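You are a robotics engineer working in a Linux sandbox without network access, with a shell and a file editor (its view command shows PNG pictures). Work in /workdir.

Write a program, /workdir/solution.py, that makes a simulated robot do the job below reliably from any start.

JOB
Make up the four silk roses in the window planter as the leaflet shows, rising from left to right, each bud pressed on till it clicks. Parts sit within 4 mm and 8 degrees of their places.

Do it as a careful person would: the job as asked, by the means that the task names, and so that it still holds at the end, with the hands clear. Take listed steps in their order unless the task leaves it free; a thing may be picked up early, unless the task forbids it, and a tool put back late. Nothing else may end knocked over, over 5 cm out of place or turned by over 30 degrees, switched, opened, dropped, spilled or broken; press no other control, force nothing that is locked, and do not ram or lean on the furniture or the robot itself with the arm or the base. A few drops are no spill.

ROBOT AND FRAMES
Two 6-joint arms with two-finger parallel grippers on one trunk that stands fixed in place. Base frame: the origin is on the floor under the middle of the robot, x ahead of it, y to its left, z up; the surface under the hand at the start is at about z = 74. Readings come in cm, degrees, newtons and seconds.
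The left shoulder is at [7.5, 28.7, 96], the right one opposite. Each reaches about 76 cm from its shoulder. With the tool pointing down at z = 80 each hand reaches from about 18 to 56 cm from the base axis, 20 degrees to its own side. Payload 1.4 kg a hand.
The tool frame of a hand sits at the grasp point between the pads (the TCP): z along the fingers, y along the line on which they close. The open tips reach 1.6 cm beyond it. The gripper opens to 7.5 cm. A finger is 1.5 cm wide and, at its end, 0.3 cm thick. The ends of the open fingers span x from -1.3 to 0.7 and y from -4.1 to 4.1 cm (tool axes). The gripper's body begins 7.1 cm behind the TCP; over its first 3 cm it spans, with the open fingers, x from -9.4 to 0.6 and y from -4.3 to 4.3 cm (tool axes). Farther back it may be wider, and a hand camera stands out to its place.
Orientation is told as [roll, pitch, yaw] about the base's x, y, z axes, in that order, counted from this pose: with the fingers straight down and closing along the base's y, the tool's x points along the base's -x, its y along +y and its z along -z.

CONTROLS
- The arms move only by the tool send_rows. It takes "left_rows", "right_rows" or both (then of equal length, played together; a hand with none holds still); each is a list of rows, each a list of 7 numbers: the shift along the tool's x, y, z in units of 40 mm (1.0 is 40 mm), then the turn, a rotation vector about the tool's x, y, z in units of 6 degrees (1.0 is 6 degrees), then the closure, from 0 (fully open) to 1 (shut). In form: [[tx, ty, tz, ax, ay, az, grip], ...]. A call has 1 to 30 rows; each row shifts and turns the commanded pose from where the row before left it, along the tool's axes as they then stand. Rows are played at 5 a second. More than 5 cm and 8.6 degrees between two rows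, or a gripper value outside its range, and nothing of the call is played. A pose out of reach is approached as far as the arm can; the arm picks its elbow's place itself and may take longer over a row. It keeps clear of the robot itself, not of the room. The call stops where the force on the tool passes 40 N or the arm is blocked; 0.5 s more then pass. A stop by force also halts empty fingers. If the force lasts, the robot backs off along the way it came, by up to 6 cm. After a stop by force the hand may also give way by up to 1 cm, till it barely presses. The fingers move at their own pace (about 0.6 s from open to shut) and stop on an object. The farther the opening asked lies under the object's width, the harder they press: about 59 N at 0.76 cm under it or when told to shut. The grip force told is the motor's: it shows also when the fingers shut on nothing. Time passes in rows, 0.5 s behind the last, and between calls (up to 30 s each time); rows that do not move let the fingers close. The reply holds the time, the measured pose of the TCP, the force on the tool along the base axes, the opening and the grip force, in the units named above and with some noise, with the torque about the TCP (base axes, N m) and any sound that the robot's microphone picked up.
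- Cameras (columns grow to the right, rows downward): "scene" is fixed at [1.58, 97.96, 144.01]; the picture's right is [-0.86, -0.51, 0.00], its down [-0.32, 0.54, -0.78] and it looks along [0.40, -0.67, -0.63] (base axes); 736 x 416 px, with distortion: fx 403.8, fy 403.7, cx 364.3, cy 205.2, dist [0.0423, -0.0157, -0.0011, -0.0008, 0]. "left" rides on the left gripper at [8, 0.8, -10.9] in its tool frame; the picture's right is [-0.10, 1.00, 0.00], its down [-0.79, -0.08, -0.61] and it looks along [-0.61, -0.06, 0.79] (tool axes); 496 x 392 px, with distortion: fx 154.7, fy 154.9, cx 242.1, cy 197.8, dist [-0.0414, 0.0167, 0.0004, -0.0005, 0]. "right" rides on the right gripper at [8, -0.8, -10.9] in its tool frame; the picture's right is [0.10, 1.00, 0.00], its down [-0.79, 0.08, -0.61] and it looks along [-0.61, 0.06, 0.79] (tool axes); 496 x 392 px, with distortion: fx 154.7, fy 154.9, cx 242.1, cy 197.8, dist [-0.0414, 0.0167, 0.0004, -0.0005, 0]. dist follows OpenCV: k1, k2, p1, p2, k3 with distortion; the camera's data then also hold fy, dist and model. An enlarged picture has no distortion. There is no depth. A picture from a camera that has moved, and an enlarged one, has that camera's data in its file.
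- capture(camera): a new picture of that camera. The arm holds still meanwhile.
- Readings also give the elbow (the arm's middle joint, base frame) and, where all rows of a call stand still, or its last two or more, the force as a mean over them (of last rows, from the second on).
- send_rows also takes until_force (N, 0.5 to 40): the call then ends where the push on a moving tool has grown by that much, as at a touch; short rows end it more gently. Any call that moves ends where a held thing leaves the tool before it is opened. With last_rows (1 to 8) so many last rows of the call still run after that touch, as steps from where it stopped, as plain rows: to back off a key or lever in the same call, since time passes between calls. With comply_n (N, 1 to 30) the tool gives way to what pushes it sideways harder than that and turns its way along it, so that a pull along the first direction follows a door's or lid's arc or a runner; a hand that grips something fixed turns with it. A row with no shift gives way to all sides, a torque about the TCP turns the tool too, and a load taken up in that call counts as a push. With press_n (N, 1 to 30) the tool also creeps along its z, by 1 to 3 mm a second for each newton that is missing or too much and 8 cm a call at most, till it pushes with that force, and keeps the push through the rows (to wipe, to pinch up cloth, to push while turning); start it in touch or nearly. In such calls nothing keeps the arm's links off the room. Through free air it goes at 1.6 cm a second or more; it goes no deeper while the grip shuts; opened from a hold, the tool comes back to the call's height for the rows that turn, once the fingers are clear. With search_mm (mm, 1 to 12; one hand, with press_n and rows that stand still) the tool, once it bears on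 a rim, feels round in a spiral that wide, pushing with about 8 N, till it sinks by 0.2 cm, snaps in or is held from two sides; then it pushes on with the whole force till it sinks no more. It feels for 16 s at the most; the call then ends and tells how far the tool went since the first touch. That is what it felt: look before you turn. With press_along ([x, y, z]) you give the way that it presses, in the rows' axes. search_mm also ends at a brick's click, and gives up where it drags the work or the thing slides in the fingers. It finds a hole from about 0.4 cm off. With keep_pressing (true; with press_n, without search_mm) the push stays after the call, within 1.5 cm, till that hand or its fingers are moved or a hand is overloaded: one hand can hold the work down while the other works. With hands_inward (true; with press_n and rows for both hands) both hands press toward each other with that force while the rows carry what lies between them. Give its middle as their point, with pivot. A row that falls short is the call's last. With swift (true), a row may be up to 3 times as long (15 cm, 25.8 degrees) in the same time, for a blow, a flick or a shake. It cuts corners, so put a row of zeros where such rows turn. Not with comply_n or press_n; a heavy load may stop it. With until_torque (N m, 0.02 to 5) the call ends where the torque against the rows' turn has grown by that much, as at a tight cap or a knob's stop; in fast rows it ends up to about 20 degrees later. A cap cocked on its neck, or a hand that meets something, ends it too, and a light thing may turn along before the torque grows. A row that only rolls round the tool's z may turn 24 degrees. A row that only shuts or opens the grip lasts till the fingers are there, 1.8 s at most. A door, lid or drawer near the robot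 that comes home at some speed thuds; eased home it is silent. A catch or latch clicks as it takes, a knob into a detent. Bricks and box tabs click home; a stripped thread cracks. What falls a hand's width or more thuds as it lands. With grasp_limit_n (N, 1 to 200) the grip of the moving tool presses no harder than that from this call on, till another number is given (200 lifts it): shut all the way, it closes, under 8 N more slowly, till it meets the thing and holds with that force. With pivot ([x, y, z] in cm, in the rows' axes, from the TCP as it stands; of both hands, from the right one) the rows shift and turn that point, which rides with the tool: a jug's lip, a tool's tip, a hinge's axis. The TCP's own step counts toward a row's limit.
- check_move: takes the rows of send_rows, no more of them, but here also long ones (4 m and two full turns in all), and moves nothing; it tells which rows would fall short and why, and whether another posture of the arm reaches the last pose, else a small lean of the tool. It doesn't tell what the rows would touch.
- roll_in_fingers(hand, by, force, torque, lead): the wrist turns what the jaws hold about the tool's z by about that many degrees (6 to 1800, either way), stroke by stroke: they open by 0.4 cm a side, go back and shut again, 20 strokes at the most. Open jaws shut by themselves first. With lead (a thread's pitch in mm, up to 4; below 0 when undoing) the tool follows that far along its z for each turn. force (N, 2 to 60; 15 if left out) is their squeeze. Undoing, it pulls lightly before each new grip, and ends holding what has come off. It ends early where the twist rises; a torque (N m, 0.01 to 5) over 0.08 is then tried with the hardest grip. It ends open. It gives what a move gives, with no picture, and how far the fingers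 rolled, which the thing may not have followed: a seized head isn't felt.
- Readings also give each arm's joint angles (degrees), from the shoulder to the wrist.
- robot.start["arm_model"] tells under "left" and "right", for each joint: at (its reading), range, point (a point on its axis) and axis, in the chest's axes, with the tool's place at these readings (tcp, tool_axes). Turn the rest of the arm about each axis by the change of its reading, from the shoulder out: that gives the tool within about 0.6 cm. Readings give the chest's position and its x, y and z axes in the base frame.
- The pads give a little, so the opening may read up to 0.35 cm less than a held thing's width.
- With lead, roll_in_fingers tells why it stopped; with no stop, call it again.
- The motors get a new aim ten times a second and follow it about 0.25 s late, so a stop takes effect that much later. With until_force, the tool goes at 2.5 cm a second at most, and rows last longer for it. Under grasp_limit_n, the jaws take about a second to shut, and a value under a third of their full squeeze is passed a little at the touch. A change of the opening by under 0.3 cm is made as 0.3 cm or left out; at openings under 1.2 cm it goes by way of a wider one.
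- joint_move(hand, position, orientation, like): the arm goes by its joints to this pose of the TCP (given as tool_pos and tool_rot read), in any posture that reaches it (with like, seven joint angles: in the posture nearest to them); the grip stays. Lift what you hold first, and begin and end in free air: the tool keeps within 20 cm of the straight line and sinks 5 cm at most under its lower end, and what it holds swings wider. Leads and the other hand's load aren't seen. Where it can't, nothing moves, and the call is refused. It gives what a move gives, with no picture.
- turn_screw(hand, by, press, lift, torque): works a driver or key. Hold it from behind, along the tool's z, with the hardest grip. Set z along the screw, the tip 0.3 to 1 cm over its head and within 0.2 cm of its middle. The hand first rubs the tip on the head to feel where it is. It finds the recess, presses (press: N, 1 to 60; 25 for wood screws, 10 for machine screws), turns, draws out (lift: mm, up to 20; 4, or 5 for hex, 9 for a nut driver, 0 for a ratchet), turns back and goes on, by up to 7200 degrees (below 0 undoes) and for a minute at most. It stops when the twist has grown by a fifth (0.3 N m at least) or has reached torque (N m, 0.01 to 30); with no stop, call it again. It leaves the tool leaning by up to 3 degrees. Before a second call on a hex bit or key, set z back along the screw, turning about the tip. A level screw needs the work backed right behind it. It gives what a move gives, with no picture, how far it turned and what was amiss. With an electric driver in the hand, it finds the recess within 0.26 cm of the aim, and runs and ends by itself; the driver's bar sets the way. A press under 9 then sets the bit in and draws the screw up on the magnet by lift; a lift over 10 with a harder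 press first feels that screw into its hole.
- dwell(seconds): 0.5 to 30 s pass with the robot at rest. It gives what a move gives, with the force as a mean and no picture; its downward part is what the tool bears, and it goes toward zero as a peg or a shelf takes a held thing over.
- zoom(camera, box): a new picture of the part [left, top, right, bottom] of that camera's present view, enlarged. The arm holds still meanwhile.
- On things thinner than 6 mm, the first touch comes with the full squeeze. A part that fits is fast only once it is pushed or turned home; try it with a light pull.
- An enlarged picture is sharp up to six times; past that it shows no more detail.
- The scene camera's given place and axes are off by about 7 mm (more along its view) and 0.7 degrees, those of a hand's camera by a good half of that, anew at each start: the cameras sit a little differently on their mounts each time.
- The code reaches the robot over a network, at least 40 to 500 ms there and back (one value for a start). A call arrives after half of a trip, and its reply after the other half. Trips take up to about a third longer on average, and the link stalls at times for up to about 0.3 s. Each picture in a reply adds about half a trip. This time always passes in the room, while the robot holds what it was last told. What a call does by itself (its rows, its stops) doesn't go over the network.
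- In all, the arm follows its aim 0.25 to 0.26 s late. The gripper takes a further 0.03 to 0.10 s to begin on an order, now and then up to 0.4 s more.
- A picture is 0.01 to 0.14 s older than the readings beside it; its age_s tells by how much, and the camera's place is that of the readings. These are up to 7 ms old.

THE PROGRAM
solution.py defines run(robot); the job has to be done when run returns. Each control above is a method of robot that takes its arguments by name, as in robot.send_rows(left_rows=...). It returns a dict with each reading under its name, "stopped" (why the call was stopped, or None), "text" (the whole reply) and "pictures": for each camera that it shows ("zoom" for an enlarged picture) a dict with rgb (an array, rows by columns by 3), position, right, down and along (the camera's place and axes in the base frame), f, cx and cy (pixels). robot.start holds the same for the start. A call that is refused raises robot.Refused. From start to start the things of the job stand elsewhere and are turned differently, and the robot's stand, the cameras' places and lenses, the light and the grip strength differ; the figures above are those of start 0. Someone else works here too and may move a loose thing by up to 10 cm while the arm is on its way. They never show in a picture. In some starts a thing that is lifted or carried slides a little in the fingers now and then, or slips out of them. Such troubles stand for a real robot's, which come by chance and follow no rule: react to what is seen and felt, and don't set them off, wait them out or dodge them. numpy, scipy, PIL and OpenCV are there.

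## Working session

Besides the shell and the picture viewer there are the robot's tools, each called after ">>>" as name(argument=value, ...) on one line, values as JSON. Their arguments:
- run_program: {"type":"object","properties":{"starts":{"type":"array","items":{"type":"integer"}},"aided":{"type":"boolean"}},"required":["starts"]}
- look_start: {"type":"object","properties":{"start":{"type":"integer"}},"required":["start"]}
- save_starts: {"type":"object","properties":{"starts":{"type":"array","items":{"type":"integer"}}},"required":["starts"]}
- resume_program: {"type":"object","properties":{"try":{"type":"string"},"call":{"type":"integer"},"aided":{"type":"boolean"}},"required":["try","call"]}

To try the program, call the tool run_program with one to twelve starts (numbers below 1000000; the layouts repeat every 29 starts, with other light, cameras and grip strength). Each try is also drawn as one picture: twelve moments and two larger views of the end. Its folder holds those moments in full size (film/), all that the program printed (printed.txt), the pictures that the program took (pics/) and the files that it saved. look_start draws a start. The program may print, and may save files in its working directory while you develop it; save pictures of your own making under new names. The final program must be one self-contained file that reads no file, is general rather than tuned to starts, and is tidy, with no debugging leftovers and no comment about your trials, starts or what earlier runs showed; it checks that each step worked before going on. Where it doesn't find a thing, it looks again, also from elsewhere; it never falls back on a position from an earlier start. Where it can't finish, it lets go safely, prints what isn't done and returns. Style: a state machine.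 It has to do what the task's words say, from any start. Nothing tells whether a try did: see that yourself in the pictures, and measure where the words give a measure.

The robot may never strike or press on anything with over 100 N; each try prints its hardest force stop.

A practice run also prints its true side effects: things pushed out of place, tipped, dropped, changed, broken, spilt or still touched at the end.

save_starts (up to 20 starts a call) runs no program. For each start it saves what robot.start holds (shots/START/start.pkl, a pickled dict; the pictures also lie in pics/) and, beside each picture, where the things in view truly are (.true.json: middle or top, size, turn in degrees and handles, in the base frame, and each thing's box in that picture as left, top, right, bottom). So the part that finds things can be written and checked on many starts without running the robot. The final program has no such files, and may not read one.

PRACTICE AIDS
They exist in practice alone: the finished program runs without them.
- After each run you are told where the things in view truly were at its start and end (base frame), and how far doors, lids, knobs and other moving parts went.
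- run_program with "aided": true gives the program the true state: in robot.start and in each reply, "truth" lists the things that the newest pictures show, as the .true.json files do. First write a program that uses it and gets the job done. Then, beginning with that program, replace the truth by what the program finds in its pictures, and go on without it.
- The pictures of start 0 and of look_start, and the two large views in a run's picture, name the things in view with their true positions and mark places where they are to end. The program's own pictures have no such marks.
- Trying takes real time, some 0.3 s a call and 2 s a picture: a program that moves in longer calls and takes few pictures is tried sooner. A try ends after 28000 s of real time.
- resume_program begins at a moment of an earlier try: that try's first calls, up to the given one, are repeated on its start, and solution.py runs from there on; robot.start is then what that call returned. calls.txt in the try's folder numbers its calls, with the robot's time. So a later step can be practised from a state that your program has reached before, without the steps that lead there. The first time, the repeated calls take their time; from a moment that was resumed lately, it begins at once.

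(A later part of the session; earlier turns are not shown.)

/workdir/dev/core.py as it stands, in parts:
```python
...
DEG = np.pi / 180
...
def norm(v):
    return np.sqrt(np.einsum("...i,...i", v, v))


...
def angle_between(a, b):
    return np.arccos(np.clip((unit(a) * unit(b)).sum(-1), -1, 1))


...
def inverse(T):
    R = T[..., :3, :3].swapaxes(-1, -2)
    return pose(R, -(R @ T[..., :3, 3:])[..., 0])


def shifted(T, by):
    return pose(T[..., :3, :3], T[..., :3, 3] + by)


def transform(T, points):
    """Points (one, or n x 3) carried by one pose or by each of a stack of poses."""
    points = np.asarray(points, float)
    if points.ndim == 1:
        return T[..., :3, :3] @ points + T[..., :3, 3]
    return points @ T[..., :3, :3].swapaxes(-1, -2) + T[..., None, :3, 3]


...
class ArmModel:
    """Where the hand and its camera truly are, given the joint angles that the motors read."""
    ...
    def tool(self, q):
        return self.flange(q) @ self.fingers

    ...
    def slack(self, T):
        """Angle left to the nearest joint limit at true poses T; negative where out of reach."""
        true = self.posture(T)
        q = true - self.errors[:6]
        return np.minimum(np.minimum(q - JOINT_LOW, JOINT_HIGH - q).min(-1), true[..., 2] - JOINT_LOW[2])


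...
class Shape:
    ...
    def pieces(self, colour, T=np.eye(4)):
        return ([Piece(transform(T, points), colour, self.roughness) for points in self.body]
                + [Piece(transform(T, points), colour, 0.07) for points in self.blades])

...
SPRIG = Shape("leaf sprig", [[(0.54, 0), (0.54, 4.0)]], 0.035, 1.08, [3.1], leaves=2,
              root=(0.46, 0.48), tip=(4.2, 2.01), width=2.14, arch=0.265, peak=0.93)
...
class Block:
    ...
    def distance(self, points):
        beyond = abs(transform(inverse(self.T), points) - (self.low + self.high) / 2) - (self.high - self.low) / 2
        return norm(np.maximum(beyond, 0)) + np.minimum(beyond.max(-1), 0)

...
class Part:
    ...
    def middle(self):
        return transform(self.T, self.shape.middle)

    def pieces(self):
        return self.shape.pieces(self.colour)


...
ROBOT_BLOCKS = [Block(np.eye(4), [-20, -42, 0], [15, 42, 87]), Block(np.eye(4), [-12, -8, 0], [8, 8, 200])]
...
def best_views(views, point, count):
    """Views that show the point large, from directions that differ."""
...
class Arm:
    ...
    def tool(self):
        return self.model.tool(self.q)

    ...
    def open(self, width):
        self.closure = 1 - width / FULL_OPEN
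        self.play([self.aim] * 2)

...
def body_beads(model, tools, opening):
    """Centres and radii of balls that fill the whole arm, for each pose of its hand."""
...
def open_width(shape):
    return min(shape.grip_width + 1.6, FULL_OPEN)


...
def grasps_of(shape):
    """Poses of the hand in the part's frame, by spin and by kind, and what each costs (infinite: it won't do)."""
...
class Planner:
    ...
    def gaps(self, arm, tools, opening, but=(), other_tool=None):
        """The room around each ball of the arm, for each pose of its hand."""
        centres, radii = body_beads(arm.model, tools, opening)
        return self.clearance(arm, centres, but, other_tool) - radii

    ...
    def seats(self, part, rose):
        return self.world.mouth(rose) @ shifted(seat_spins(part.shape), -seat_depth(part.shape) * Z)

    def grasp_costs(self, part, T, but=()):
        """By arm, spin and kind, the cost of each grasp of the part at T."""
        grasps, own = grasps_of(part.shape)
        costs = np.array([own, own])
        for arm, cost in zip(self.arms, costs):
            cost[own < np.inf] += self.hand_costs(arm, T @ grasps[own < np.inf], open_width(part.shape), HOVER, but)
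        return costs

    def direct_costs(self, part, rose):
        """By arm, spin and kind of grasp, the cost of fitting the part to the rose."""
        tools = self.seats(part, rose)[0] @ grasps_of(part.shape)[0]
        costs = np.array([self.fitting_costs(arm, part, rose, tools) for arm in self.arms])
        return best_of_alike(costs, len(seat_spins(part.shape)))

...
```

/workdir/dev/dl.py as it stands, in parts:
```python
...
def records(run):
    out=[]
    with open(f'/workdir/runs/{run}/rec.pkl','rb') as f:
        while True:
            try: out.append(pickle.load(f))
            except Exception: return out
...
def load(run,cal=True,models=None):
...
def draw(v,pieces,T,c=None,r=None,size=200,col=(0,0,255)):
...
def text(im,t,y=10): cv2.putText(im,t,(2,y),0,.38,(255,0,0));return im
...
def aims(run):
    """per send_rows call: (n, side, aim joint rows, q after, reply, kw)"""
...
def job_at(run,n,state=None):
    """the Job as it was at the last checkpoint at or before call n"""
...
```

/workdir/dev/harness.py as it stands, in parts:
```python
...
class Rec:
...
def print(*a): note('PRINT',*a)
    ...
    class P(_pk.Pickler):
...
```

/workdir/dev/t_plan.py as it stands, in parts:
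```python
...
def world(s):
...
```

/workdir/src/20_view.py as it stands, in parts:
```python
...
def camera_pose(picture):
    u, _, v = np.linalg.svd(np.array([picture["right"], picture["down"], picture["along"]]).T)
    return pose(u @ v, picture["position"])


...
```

```bash
cd /workdir && for s in 4 8 10; do echo start $s; grep -A14 "choose calyx" runs/012_start$s/log.txt | grep -E "choose|at grasp|gripped|hold" | cut -c1-170; done; ls runs/012_start10 | grep -v '^f[0-9]'; cat runs/012_start10/printed.txt | head; cd dev; python - <<'E'
from dl import *
R=records('012_start10')
for n in range(228,235):
    name,kw,r=R[n]
    if name=='send_rows': print(n,len(kw['left_rows']),{k:v for k,v in kw.items() if 'rows' not in k},r['time'],r['left_tool_pos'],r['left_tool_rot'],r['left_ft_force'],r['left_gripper_width'],r['left_finger_force'])
print(R[232][2]['text'])
E
```

```text
start 4
choose calyx [35.38 24.13 76.02] tilt 0.00 left 2.22
at grasp [ 0.11 -0.13 -0.09]
gripped 3.15 [ 0.06 -0.09 -0.06]
hold <0.95 9.3/9.3 d0.12 #66> [ 0.77 -0.35 -0.18] at [-0.35 -0.17  0.72]
choose calyx [23.73  3.69 74.9 ] tilt 0.00 left 2.69
at grasp [-0.45  0.04 -0.77]
gripped 2.98 [-0.41  0.08 -0.75]
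hold <0.69 6.8/9.4 d0.13 #81> [-0.24  0.18 -0.95] at [ 0.15 -0.2   1.44]
start 8
choose calyx [49.68 28.45 75.06] tilt 0.00 left 1.09
at grasp [-0.1   0.01 -0.13]
gripped 3.11 [-0.05 -0.06 -0.03]
hold <0.93 9.1/9.3 d0.12 #64> [-0.74 -0.43  1.57] at [-0.22 -0.2   0.96]
choose calyx [33.37 16.82 74.95] tilt 0.00 left 2.14
at grasp [0.12 0.02 0.04]
gripped 3.13 [0.13 0.02 0.05]
hold <0.81 2.2/2.2 d0.15 #79> [ 0.38 -0.11 -0.22] at [-0.41 -0.21  0.75]
start 10
choose calyx [43.01 22.45 74.85] tilt 0.00 left 2.83
at grasp [-0.03 -0.06 -0.06]
gripped 0.00 [0.37 0.27 0.06]
calls.txt
film
film.png
log.txt
pics
printed.txt
rec.pkl
solution.py
states.pkl
228 13 {} 460.4 [43.05, 22.24, 79.69] [-0.4, -31.3, 37.1] [-1.1, 0.5, -0.1] 4.84 0.0
229 13 {} 463.6 [43.08, 22.24, 80.1] [-0.2, -31.6, 36.6] [-0.5, 0.3, 0.1] 4.84 0.2
231 9 {} 466.1 [43.07, 22.1, 76.42] [-0.8, -31.7, 36.8] [0.3, 0.2, 2.1] 4.84 0.1
232 2 {'grasp_limit_n': 12} 469.8 [42.63, 22.2, 76.11] [0.0, -31.2, 36.5] [-1.3, 0.9, 1.0] 0.0 0.0
233 8 {} 472.0 [42.56, 22.32, 82.02] [-0.1, -31.2, 36.6] [-0.7, -0.6, -1.7] 0.0 0.2
time: 469.8
left_tool_pos: [42.63, 22.2, 76.11]
left_tool_rot: [0.0, -31.2, 36.5]
left_ft_force: [-1.3, 0.9, 1.0]
left_mean force: [-0.42, 0.4, 0.87]
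left_wrist_torque: [0.01, 0.04, 0.0]
left_gripper_width: 0.0
left_finger_force: 0.0
left_joint angles: [18.0, 30.7, 0.0, 122.2, 7.7, 114.9, 50.2]
left_elbow: [20.71, 25.2, 118.71]
right_tool_pos: [25.61, -46.51, 103.78]
right_tool_rot: [-0.2, -30.2, -39.9]
right_ft_force: [1.6, -0.7, 0.5]
right_mean force: [1.14, -0.45, 0.98]
right_wrist_torque: [-0.02, -0.03, 0.03]
right_gripper_width: 7.5
right_finger_force: 0.0
right_joint angles: [-40.0, -20.3, 0.0, 110.3, 59.8, 90.1, -0.2]
right_elbow: [0.5, -25.41, 120.81]
left joints allow a turn about the tool's z of: [180.0, -60.0]
chest position: [-0.0, -0.01, 96.01]
chest axes: [[1.0, 0.0, 0.0], [0.0, 1.0, 0.0], [0.0, 0.0, 1.0]]
```

```bash
cd /workdir && ls runs/012_start10/pics | tail -5; ls runs/012_start10/film; python - <<'E'
import cv2,glob,numpy as np
f=sorted(glob.glob('runs/012_start10/pics/*.png'))[-4:-1]
ims=[cv2.resize(cv2.imread(x),(500,395)) for x in f]
cv2.imwrite('pics/m.png',np.hstack(ims))
E
```

```text
273_zoom.png
274_zoom.json
274_zoom.png
275_zoom.json
275_zoom.png
00_0s.png
01_22s.png
02_51s.png
03_70s.png
04_98s.png
05_147s.png
06_184s.png
07_215s.png
08_271s.png
09_324s.png
10_404s.png
11_473s.png
```

```bash
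cd /workdir && python - <<'E'
import cv2,glob,numpy as np
f=sorted(glob.glob('runs/012_start10/pics/*.png'))[-7:-4]
ims=[cv2.resize(cv2.imread(x),(500,395)) for x in f]
cv2.imwrite('pics/m.png',(255*(np.hstack(ims)/255.)**.7).astype(np.uint8))
E
```

```text
(no output)
```

View /workdir/pics/m.png

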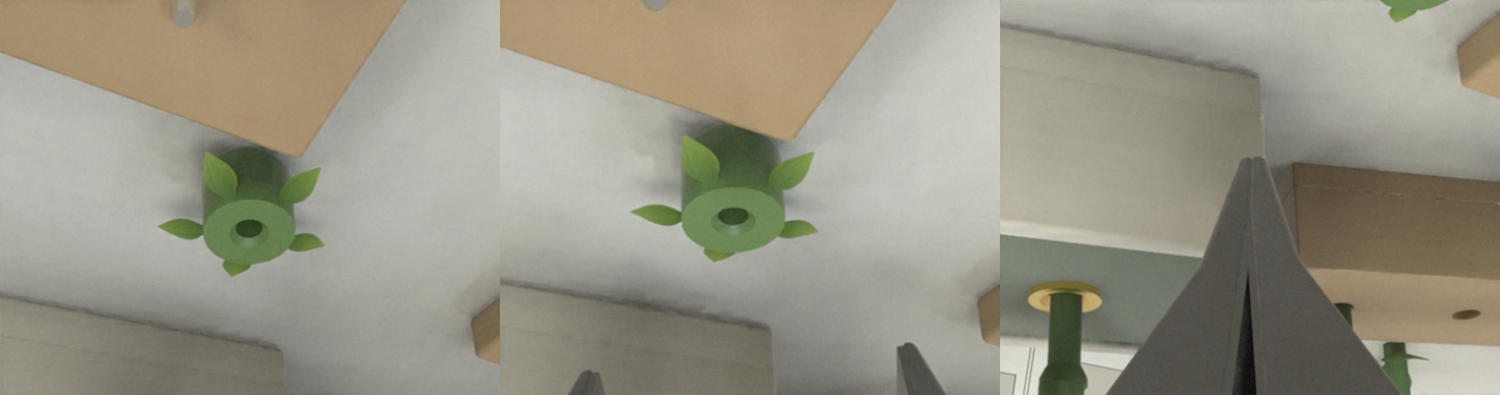

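```bash
cd /workdir && for s in 4 8; do grep -A60 "choose .* bud" runs/012_start$s/log.txt | grep -E "choose|thread|trembl|press|SOUND|sits|aim off" | cut -c1-110 | head -24; done; grep -B3 -A12 "choose calyx .23.73" runs/012_start4/log.txt | grep -E "==|poise|confirm"; cd dev; python - <<'E'
from dl import *
j=job_at('012_start4',10**6,'PICK')
for n,h,A,q,r,kw in aims('012_start4'):
    if abs(r['left_tool_pos'][0]-23.7)<2 and abs(r['left_tool_pos'][1]-3.7)<2 and h=='left': print(n,len(A),(A[-1]-q)/DEG,q/DEG,r['left_tool_pos'],r['left_ft_force'],r['text'][:0],r['left_gripper_width'])
E
```

```text
choose yellow bud [33.71 -2.82 77.13] tilt 0.00 left 3.46
aim off [-0.02  0.11 -0.27] 0.24
thread -0.70 [0.58 0.05 0.88] [1.3 0.4 5.1]
 tremble [0.47 0.05 0.92] [-2.4 -0.4  0.3]
PRINT thread: the yellow bud is caught 1.2 cm above its seat
choose yellow bud [23.66 -2.35 75.91] tilt 0.00 left 3.50
aim off [-0.22 -0.06 -0.04] 1.18
thread -0.70 [0.02 0.06 0.05] [ 0.  -0.1  1.5]
thread -1.30 [0.26 0.07 0.26] [0.2 0.4 3.6]
press 6 [ 0.07 -0.   -0.22] [-1.4  0.1  7. ] 3.04
press 9 [-0.02  0.   -0.31] [ 1.2  1.1 11.7] 3.04
press 12 [-0.15 -0.05 -0.45] [-1.3 -0.9 13.8] 3.04
SOUND heard: snap
press 15 [-0.35 -0.13 -0.63] [-0.3  0.7 18.1] 3.04
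press 18 [-0.67 -0.12 -0.93] [-0.8 -0.5 20.1] 3.04
press 21 [-0.84 -0.17 -1.25] [-0.4  0.7 22.5] 3.04
press 24 [-0.86 -0.22 -1.34] [-0.5  1.3 26.7] 3.04
press 27 [-0.93 -0.16 -1.39] [ 1.1 -0.2 29.6] 3.04
press 30 [-1.01 -0.18 -1.5 ] [-0.4 -0.4 32.5] 3.04
sits [-0.02  0.02  0.16]
choose violet bud [ 34.14 -11.73  75.87] tilt 0.00 left 3.50
aim off [-0.07  0.01 -0.26] 0.17
thread -0.70 [-0.03  0.    0.01] [ 0.9 -1.1  1.3]
thread -1.30 [ 0.29 -0.21  0.32] [0.8 0.  2.4]
press 6 [ 0.11 -0.17 -0.2 ] [ 0.5 -0.3  8.1] 3.04
press 9 [ 0.18 -0.15 -0.29] [ 0.1  0.3 12.2] 3.04
press 12 [ 0.07 -0.14 -0.47] [-1.   0.6 14.1] 3.04
SOUND heard: snap
press 15 [-0.04 -0.09 -0.62] [-1.6  0.7 16.7] 3.04
== CHOOSE call 233 t 572 cpu 35 done 15
== PICK call 233 t 572 cpu 36 done 15
confirm <0.95 11.3/11.4 d0.13 #78> [ 0.15 -0.32  0.02]
poise [ 0.03 -0.06 -0.03]
confirm <0.96 11.2/11.3 10.9/11.1 d0.11 #79> [ 0.01 -0.02 -0.02]
== CARRY call 242 t 602 cpu 36 done 15
poise [ 0.09 -0.05  0.86]
poise [ 0.03 -0.07 -0.05]
235 25 [-0.4  -0.69  0.31 -0.14  0.57  0.29] [-49.88  11.44 131.58  18.58  28.46  64.07] [23.54, 2.29, 82.62] [1.8, -1.8, -0.5]  4.84
237 16 [0.17 0.   0.03 0.   0.35 0.23] [-50.33  16.18 132.68  12.86  28.61  64.07] [23.5, 1.86, 80.19] [0.3, 0.0, 0.3]  4.84
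239 11 [ 0.1   2.45  0.84 -2.71  0.43  0.08] [-50.37  21.   134.49   6.16  28.57  63.92] [23.45, 1.9, 77.55] [0.5, -0.2, 1.0]  4.84
240 2 [ 0.06  2.42  0.71 -2.41  0.47  0.03] [-50.33  21.03 134.63   5.86  28.53  63.98] [23.49, 1.91, 77.51] [0.1, -0.4, 2.0]  2.98
241 10 [ 0.07  0.65  0.54 -1.98 -0.12 -0.19] [-50.2    9.66 128.64  23.43  28.52  64.2 ] [23.62, 1.88, 84.42] [0.5, -0.2, -1.5]  2.98
```

```bash
cd /workdir/dev; python - <<'E'
from dl import *
A_=aims('012_start4')
for n,h,A,q,r,kw in A_:
    if n==239: print(r['text'][:400]); print(A/DEG)
    if 241<n<252 and h=='left': print(n,len(A),(A[-1]-q)/DEG,q/DEG)
E
```

```text
time: 596.0
left_tool_pos: [23.45, 1.9, 77.55]
left_tool_rot: [5.7, -33.1, -120.7]
left_ft_force: [0.5, -0.2, 1.0]
left_wrist_torque: [0.03, 0.02, 0.02]
left_gripper_width: 4.84
left_finger_force: 0.1
left_joint angles: [50.4, 21.1, 0.0, 134.4, 6.2, 61.4, -64.0]
left_elbow: [13.3, 21.19, 120.6]
right_tool_pos: [25.56, -46.55, 103.68]
right_tool_rot: [-0.5, -29.8, -39.5]
right_ft_force: [1.6, 0.5, 
[[-50.19  17.11 133.27  11.95  28.98  64.21]
 [-50.2   17.57 133.46  11.29  28.98  64.19]
 [-50.21  18.12 133.69  10.49  28.99  64.15]
 [-50.22  18.79 133.94   9.57  28.99  64.11]
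 [-50.24  19.54 134.22   8.53  28.99  64.08]
 [-50.25  20.33 134.48   7.46  29.    64.05]
 [-50.26  21.11 134.72   6.43  29.    64.02]
 [-50.26  21.82 134.93   5.5   29.    64.01]
 [-50.27  22.45 135.08   4.71  29.    64.01]
 [-50.27  22.98 135.22   4.04  29.    64.01]
 [-50.27  23.44 135.33   3.45  29.    64.  ]]
243 21 [ 0.47 -0.81  2.08 -1.88 -0.12  0.07] [-26.87 -19.5  107.3   62.31  -0.18  -0.49]
245 12 [ 0.11  0.2   2.69 -2.26 -0.05 -0.07] [-26.69  31.69  59.02  53.41  -3.21  -4.29]
246 14 [ 0.11 -0.52  2.87 -2.37  0.43  0.12] [-26.71  31.56  61.57  51.81  -3.34  -4.18]
247 13 [ 0.14 -0.84  2.69 -2.36  0.38  0.12] [-26.65  31.29  64.    49.82  -2.98  -3.98]
250 13 [ 0.04 -0.39  3.17 -2.58  0.27  0.08] [-26.05  31.49  63.27  49.6   -2.26  -3.7 ]
251 13 [ 0.06 -0.46  2.66 -2.34  0.3  -0.03] [-26.11  31.56  63.77  49.23  -2.36  -3.59]
```

```bash
cd /workdir/dev; python - <<'E'
from dl import *
A_=aims('012_start4')
for n,h,A,q,r,kw in A_:
    if n==239:
        print(r['text'][560:]); print([k for k in r if not k.startswith(('left','right'))])
        m=ArmModel('left');c,rad=body_beads(m,m.tool(q),4.84)
        g=ROBOT_BLOCKS[0].distance(c)-rad;i=np.argsort(g)[:4];print(c[i],g[i]); print(c[-10:])
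E
python t_plan.py 0 1 2 7 11
```

```text
ight_elbow: [0.61, -25.49, 120.81]
left joints allow a turn about the tool's z of: [0.0, -190.0]
chest position: [-0.01, -0.01, 95.99]
chest axes: [[1.0, 0.0, 0.0], [0.0, 1.0, 0.0], [0.0, 0.0, 1.0]]
['stopped', 'text', 'time', 'chest position', 'chest axes', 'pictures']
[[17.61  0.67 85.71]
 [19.05  2.14 88.18]
 [18.68  2.51 84.35]
 [18.85  1.88 82.31]] [1.46 2.02 2.53 3.  ]
[[ 10.05  25.11 107.18]
 [ 11.67  23.15 113.71]
 [ 13.29  21.2  120.23]
 [ 16.1   17.8  115.05]
 [ 18.44  14.98 110.3 ]
 [ 20.77  12.16 105.54]
 [ 23.1    9.35 100.79]
 [ 23.96   8.32  96.79]
 [ 27.04   4.59  94.74]
 [ 29.17   2.02  95.79]]
0 8s L0 L1 L0 L1 | L0 L0 L1 Linf(h12 d0) | L3 L3 L3 L6 | L1 L0 L1 R1 | R18**(h1 d1) L4 L4 L4 |
1 10s L0 L1 L0 L1 | L0 L0 L0 Linf(hinf d0) | L3 L3 L3 L15(h14 d0) | L1 L1 L1 R1 | L3 R8 L9* L4 |
2 6s L1 L1 L0 L1 | L0 L0 L0 L16(h8 d0) | L3 L3 L3 R8 | L1 L1 R1 R1 | L3 L4 L5 L4 |
7 5s L0 L0 L0 L0 | L0 L0 L0 L1 | L3 L18(h0 d0) L4 L3 | L0 L0 R2 L1 | L3 L4 L4 R11 |
11 9s L0 L0 L0 L0 | L0 L0 L38**(h11 d0) L1 | L3 Linf(hinf d0) L3 L4 | R1 R1 R0 R0 | L3 R4 R7 R4 |
```

```bash
cd /workdir/dev; cat > t_prob.py <<'E'
from t_plan import *
rows=[]
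for s in map(int,sys.argv[1:]):
    W,arms=world(s);P=Planner(W,arms);_,V=load(f'009_start{s}',2)
    for i,p in enumerate(W.parts[4:12]):
        h=P.grasp_costs(p,p.T).min();tilt=angle_between(p.T[:3,2],Z)/DEG
        if h>5 or tilt>10:
            loose=[q for q in W.parts[4:] if q is not p]
            print(s,p,p.middle,'axis',p.T[:3,2],'tilt %.0f here %.0f alone %.0f'%(tilt,h,P.grasp_costs(p,p.T,loose).min()))
            rows+=[text(draw(v,p.pieces(),p.T,r=8,size=250),f'{s} {p}') for v in best_views(V,p.middle,2)]
rows+=[rows[0]*0]*(-len(rows)%6)
cv2.imwrite('../pics/m.png',np.vstack([np.hstack(rows[i:i+6]) for i in range(0,len(rows),6)]))
E
python t_prob.py 0 1 2 5 7 11
```

```text
0 leaf sprig [29.86 52.52 74.88] axis [-0.71 -0.66 -0.23] tilt 104 here 12 alone 12
1 leaf sprig [50.85 48.12 74.93] axis [ 0.97  0.13 -0.23] tilt 103 here inf alone inf
1 calyx [34.09 46.37 74.85] axis [0.78 0.05 0.63] tilt 51 here 14 alone 14
2 leaf sprig [23.32 46.93 74.89] axis [-0.7   0.69 -0.21] tilt 102 here 20 alone 8
5 calyx [29.68  1.68 75.24] axis [-0.5  -0.75  0.42] tilt 65 here 5 alone 5
7 calyx [28.41 33.52 75.31] axis [-0.79  0.34  0.51] tilt 59 here 0 alone 0
7 calyx [35.36  8.8  74.95] axis [ 0.66 -0.03  0.75] tilt 41 here 3 alone 3
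11 leaf sprig [40.33 44.02 75.27] axis [0.87 0.36 0.32] tilt 71 here 11 alone 11
11 calyx [30.45 16.39 74.94] axis [0. 0. 1.] tilt 0 here inf alone inf
```

View /workdir/pics/m.png

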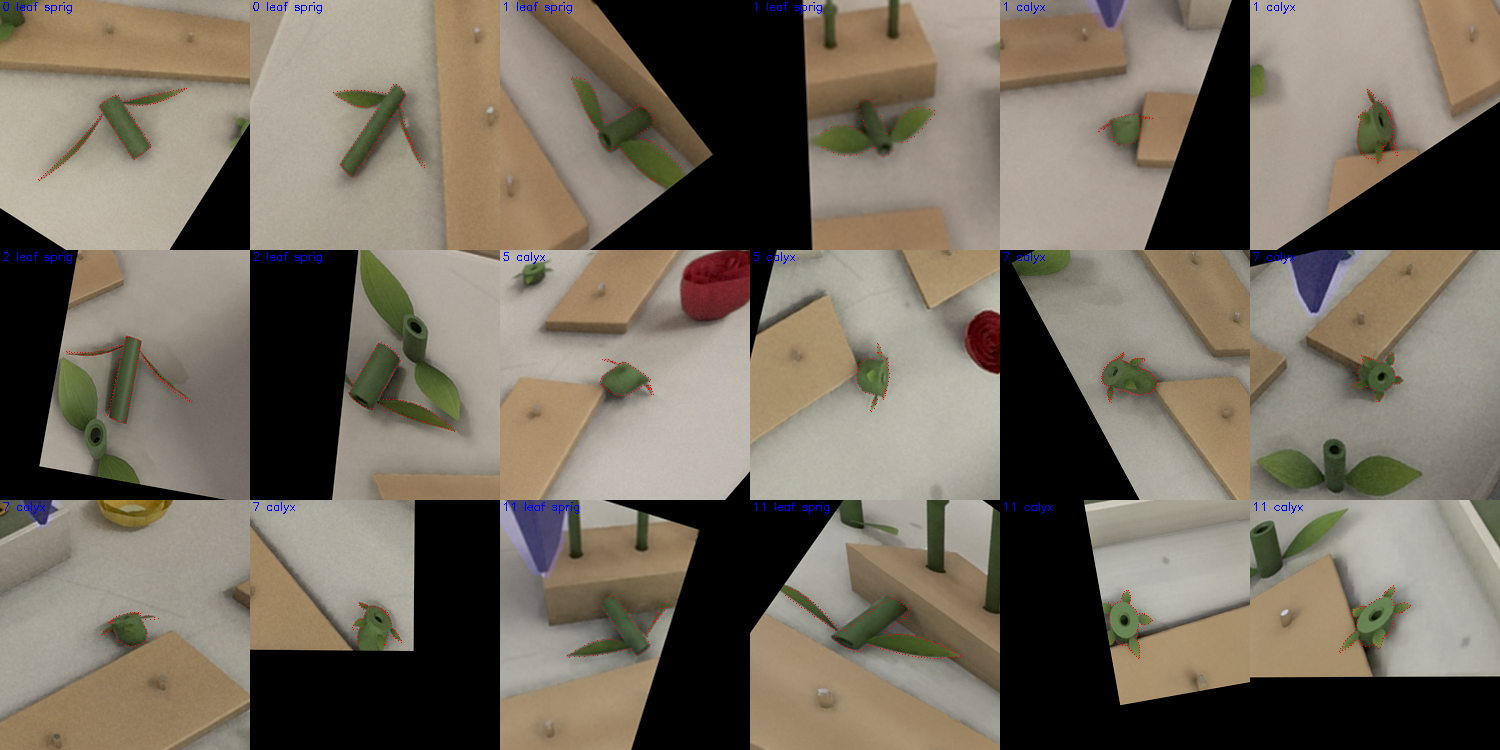

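```bash
cd /workdir/dev; python - <<'E'
from dl import *
ims=[]
for s in (0,3,6,9):
    p=pickle.load(open(f'../shots/{s}/start.pkl','rb'))['pictures']['scene'];im=(255*(p['rgb'][...,::-1]/255.)**.6).astype(np.uint8).copy();T=camera_pose(p)
    for z,col in ((87,(0,0,255)),(80,(0,255,0))):
        c=np.array([[-20,-42,z],[15,-42,z],[15,42,z],[-20,42,z],[-20,-42,z]]);c=np.concatenate([np.linspace(a,b,40) for a,b in zip(c,c[1:])])
        l=transform(inverse(T),c);l=l[l[:,2]>1];px=l[:,:2]/l[:,2:]*p['f']+[p['cx'],p['cy']]
        for q in px: cv2.circle(im,tuple(np.int32(q)),1,col,-1)
    ims.append(im);print(p['position'])
cv2.imwrite('../pics/m.png',np.vstack([np.hstack(ims[:2]),np.hstack(ims[2:])]))
E
```

```text
[  1.58  97.96 144.01]
[-39.24 -83.85 219.67]
[ 18.8   80.4  168.54]
[-36.13  81.87 144.19]
```

View /workdir/pics/m.png

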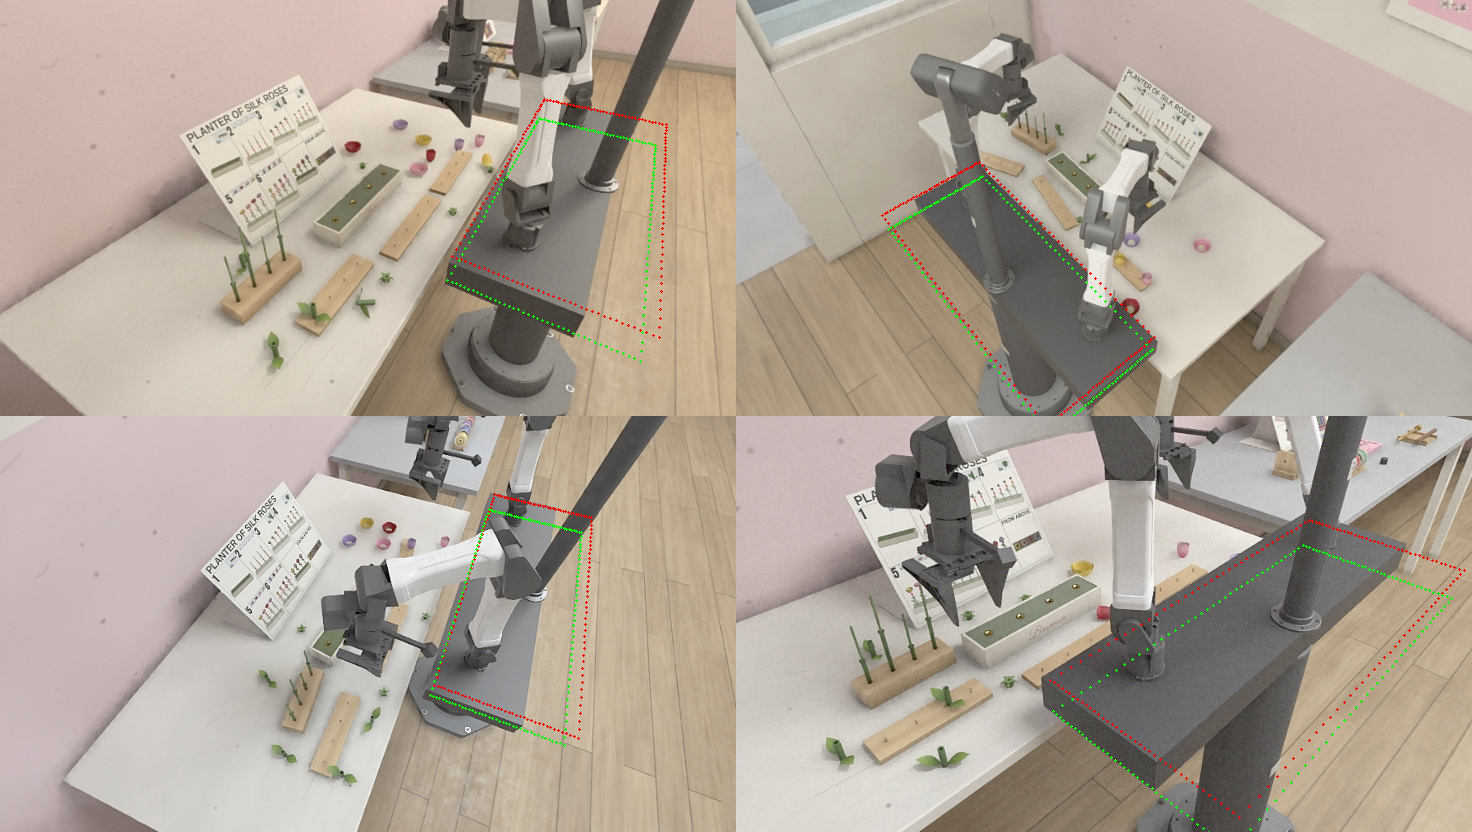

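```bash
cd /workdir/dev; cat > t_why.py <<'E'
from t_plan import *
for s,near in [(0,(29.9,52.5)),(1,(50.8,48.1)),(1,(34,46.4)),(7,(28.4,33.5)),(11,(40.3,44)),(11,(30.4,16.4))]:
    W,arms=world(s);P=Planner(W,arms);p=min(W.parts,key=lambda q:norm(q.middle[:2]-near))
    for i,q in enumerate(W.parts[:8 if p.shape is SPRIG else 12]):
        if q is not p: q.T=P.seats(q,i%4)[0];q.rose=i%4
    G,own=grasps_of(p.shape);a=arms[0];T=p.T@G;ok=(own<np.inf)&(a.model.slack(T)>4*DEG)&(a.model.slack(shifted(T,6*Z))>4*DEG)&(T[...,2,2]<.1)
    g=np.min([P.gaps(a,shifted(T[ok],h*Z),open_width(p.shape)) for h in(0,2.4,6)],0);g2=P.gaps(a,T[ok],open_width(p.shape),[p]).min(1);idx=np.argwhere(ok)
    d=P.direct_costs(p,3)[0]
    print(s,p,ok.sum())
    for k in np.argsort(-g.min(1))[:4]:
        sp,kind=idx[k];t=T[sp,kind];print('   spin',sp*12,'pt',kind//36,'ang',kind%36*10-180,'lean %.0f side %.0f'%(np.arctan2(-t[2,0],-t[2,2])/DEG,np.arcsin(t[2,1])/DEG),'gap %.2f bead %d; noself %.2f'%(g[k].min(),g[k].argmin(),g2[k]),'own',own[sp,kind],'direct %.1f'%d[sp,kind])
G,own=grasps_of(SPRIG)
for sp in range(8): print(sp*12,[k*10-180 for k in range(36) if own[sp,k]<np.inf][::1][0],[k*10-180 for k in range(36) if own[sp,k]<np.inf][-1],end=' | ')
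E
python t_why.py
```

```text
0 leaf sprig 54
   spin 180 pt 1 ang 90 lean 14 side 2 gap 0.06 bead 13; noself 0.12 own 2.5 direct inf
   spin 180 pt 1 ang 80 lean 24 side 2 gap 0.05 bead 4; noself 0.05 own 2.5 direct inf
   spin 180 pt 1 ang 70 lean 34 side 2 gap -0.01 bead 4; noself -0.01 own 2.5 direct inf
   spin 180 pt 1 ang 60 lean 44 side 2 gap -0.05 bead 4; noself -0.05 own 2.5 direct inf
1 leaf sprig 11
   spin 180 pt 1 ang -130 lean 27 side -0 gap -0.42 bead 18; noself -0.42 own 2.5 direct inf
   spin 180 pt 0 ang -130 lean 27 side -0 gap -0.45 bead 18; noself -0.45 own 0.0 direct inf
   spin 168 pt 1 ang -120 lean 17 side -12 gap -0.50 bead 19; noself -0.50 own 2.5 direct inf
   spin 180 pt 1 ang -120 lean 17 side -0 gap -0.80 bead 18; noself -0.80 own 2.5 direct inf
1 calyx 256
   spin 324 pt 1 ang -50 lean 1 side -16 gap 0.06 bead 5; noself 0.06 own 2.5 direct 1.0
   spin 324 pt 1 ang -40 lean -9 side -16 gap -0.00 bead 1; noself -0.00 own 2.5 direct 0.3
   spin 324 pt 1 ang -60 lean 11 side -16 gap -0.01 bead 5; noself -0.01 own 2.5 direct 2.1
   spin 324 pt 1 ang -30 lean -19 side -16 gap -0.07 bead 1; noself -0.07 own 2.5 direct 0.2
7 calyx 310
   spin 132 pt 1 ang 60 lean -1 side 10 gap 0.71 bead 3; noself 0.74 own 6.5 direct 21.5
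   spin 156 pt 1 ang 60 lean -1 side -11 gap 0.69 bead 9; noself 0.70 own 6.5 direct 21.5
   spin 144 pt 1 ang 70 lean -11 side -0 gap 0.67 bead 3; noself 0.93 own 2.5 direct 26.4
   spin 144 pt 1 ang 60 lean -1 side -0 gap 0.66 bead 3; noself 1.13 own 2.5 direct 21.5
11 leaf sprig 86
   spin 324 pt 1 ang -100 lean 34 side -36 gap 0.21 bead 6; noself 0.21 own 2.5 direct inf
   spin 336 pt 1 ang -110 lean 41 side -25 gap 0.16 bead 0; noself 0.16 own 2.5 direct inf
   spin 348 pt 1 ang -120 lean 50 side -14 gap 0.05 bead 23; noself 0.07 own 2.5 direct inf
   spin 336 pt 1 ang -100 lean 31 side -25 gap 0.03 bead 6; noself 0.03 own 2.5 direct inf
11 calyx 471
   spin 192 pt 1 ang -20 lean 20 side -0 gap -0.12 bead 5; noself -0.12 own 6.5 direct 1.1
   spin 108 pt 1 ang 0 lean 0 side -0 gap -0.16 bead 4; noself -0.16 own 2.5 direct inf
   spin 96 pt 1 ang 0 lean 0 side -0 gap -0.16 bead 4; noself -0.16 own 6.5 direct inf
   spin 276 pt 1 ang 0 lean -0 side 0 gap -0.16 bead 1; noself -0.16 own 6.5 direct inf
0 -130 80 | 12 -110 70 | 24 -100 60 | 36 -90 50 | 48 -90 50 | 60 -90 40 | 72 -80 40 | 84 -90 40 | 
```

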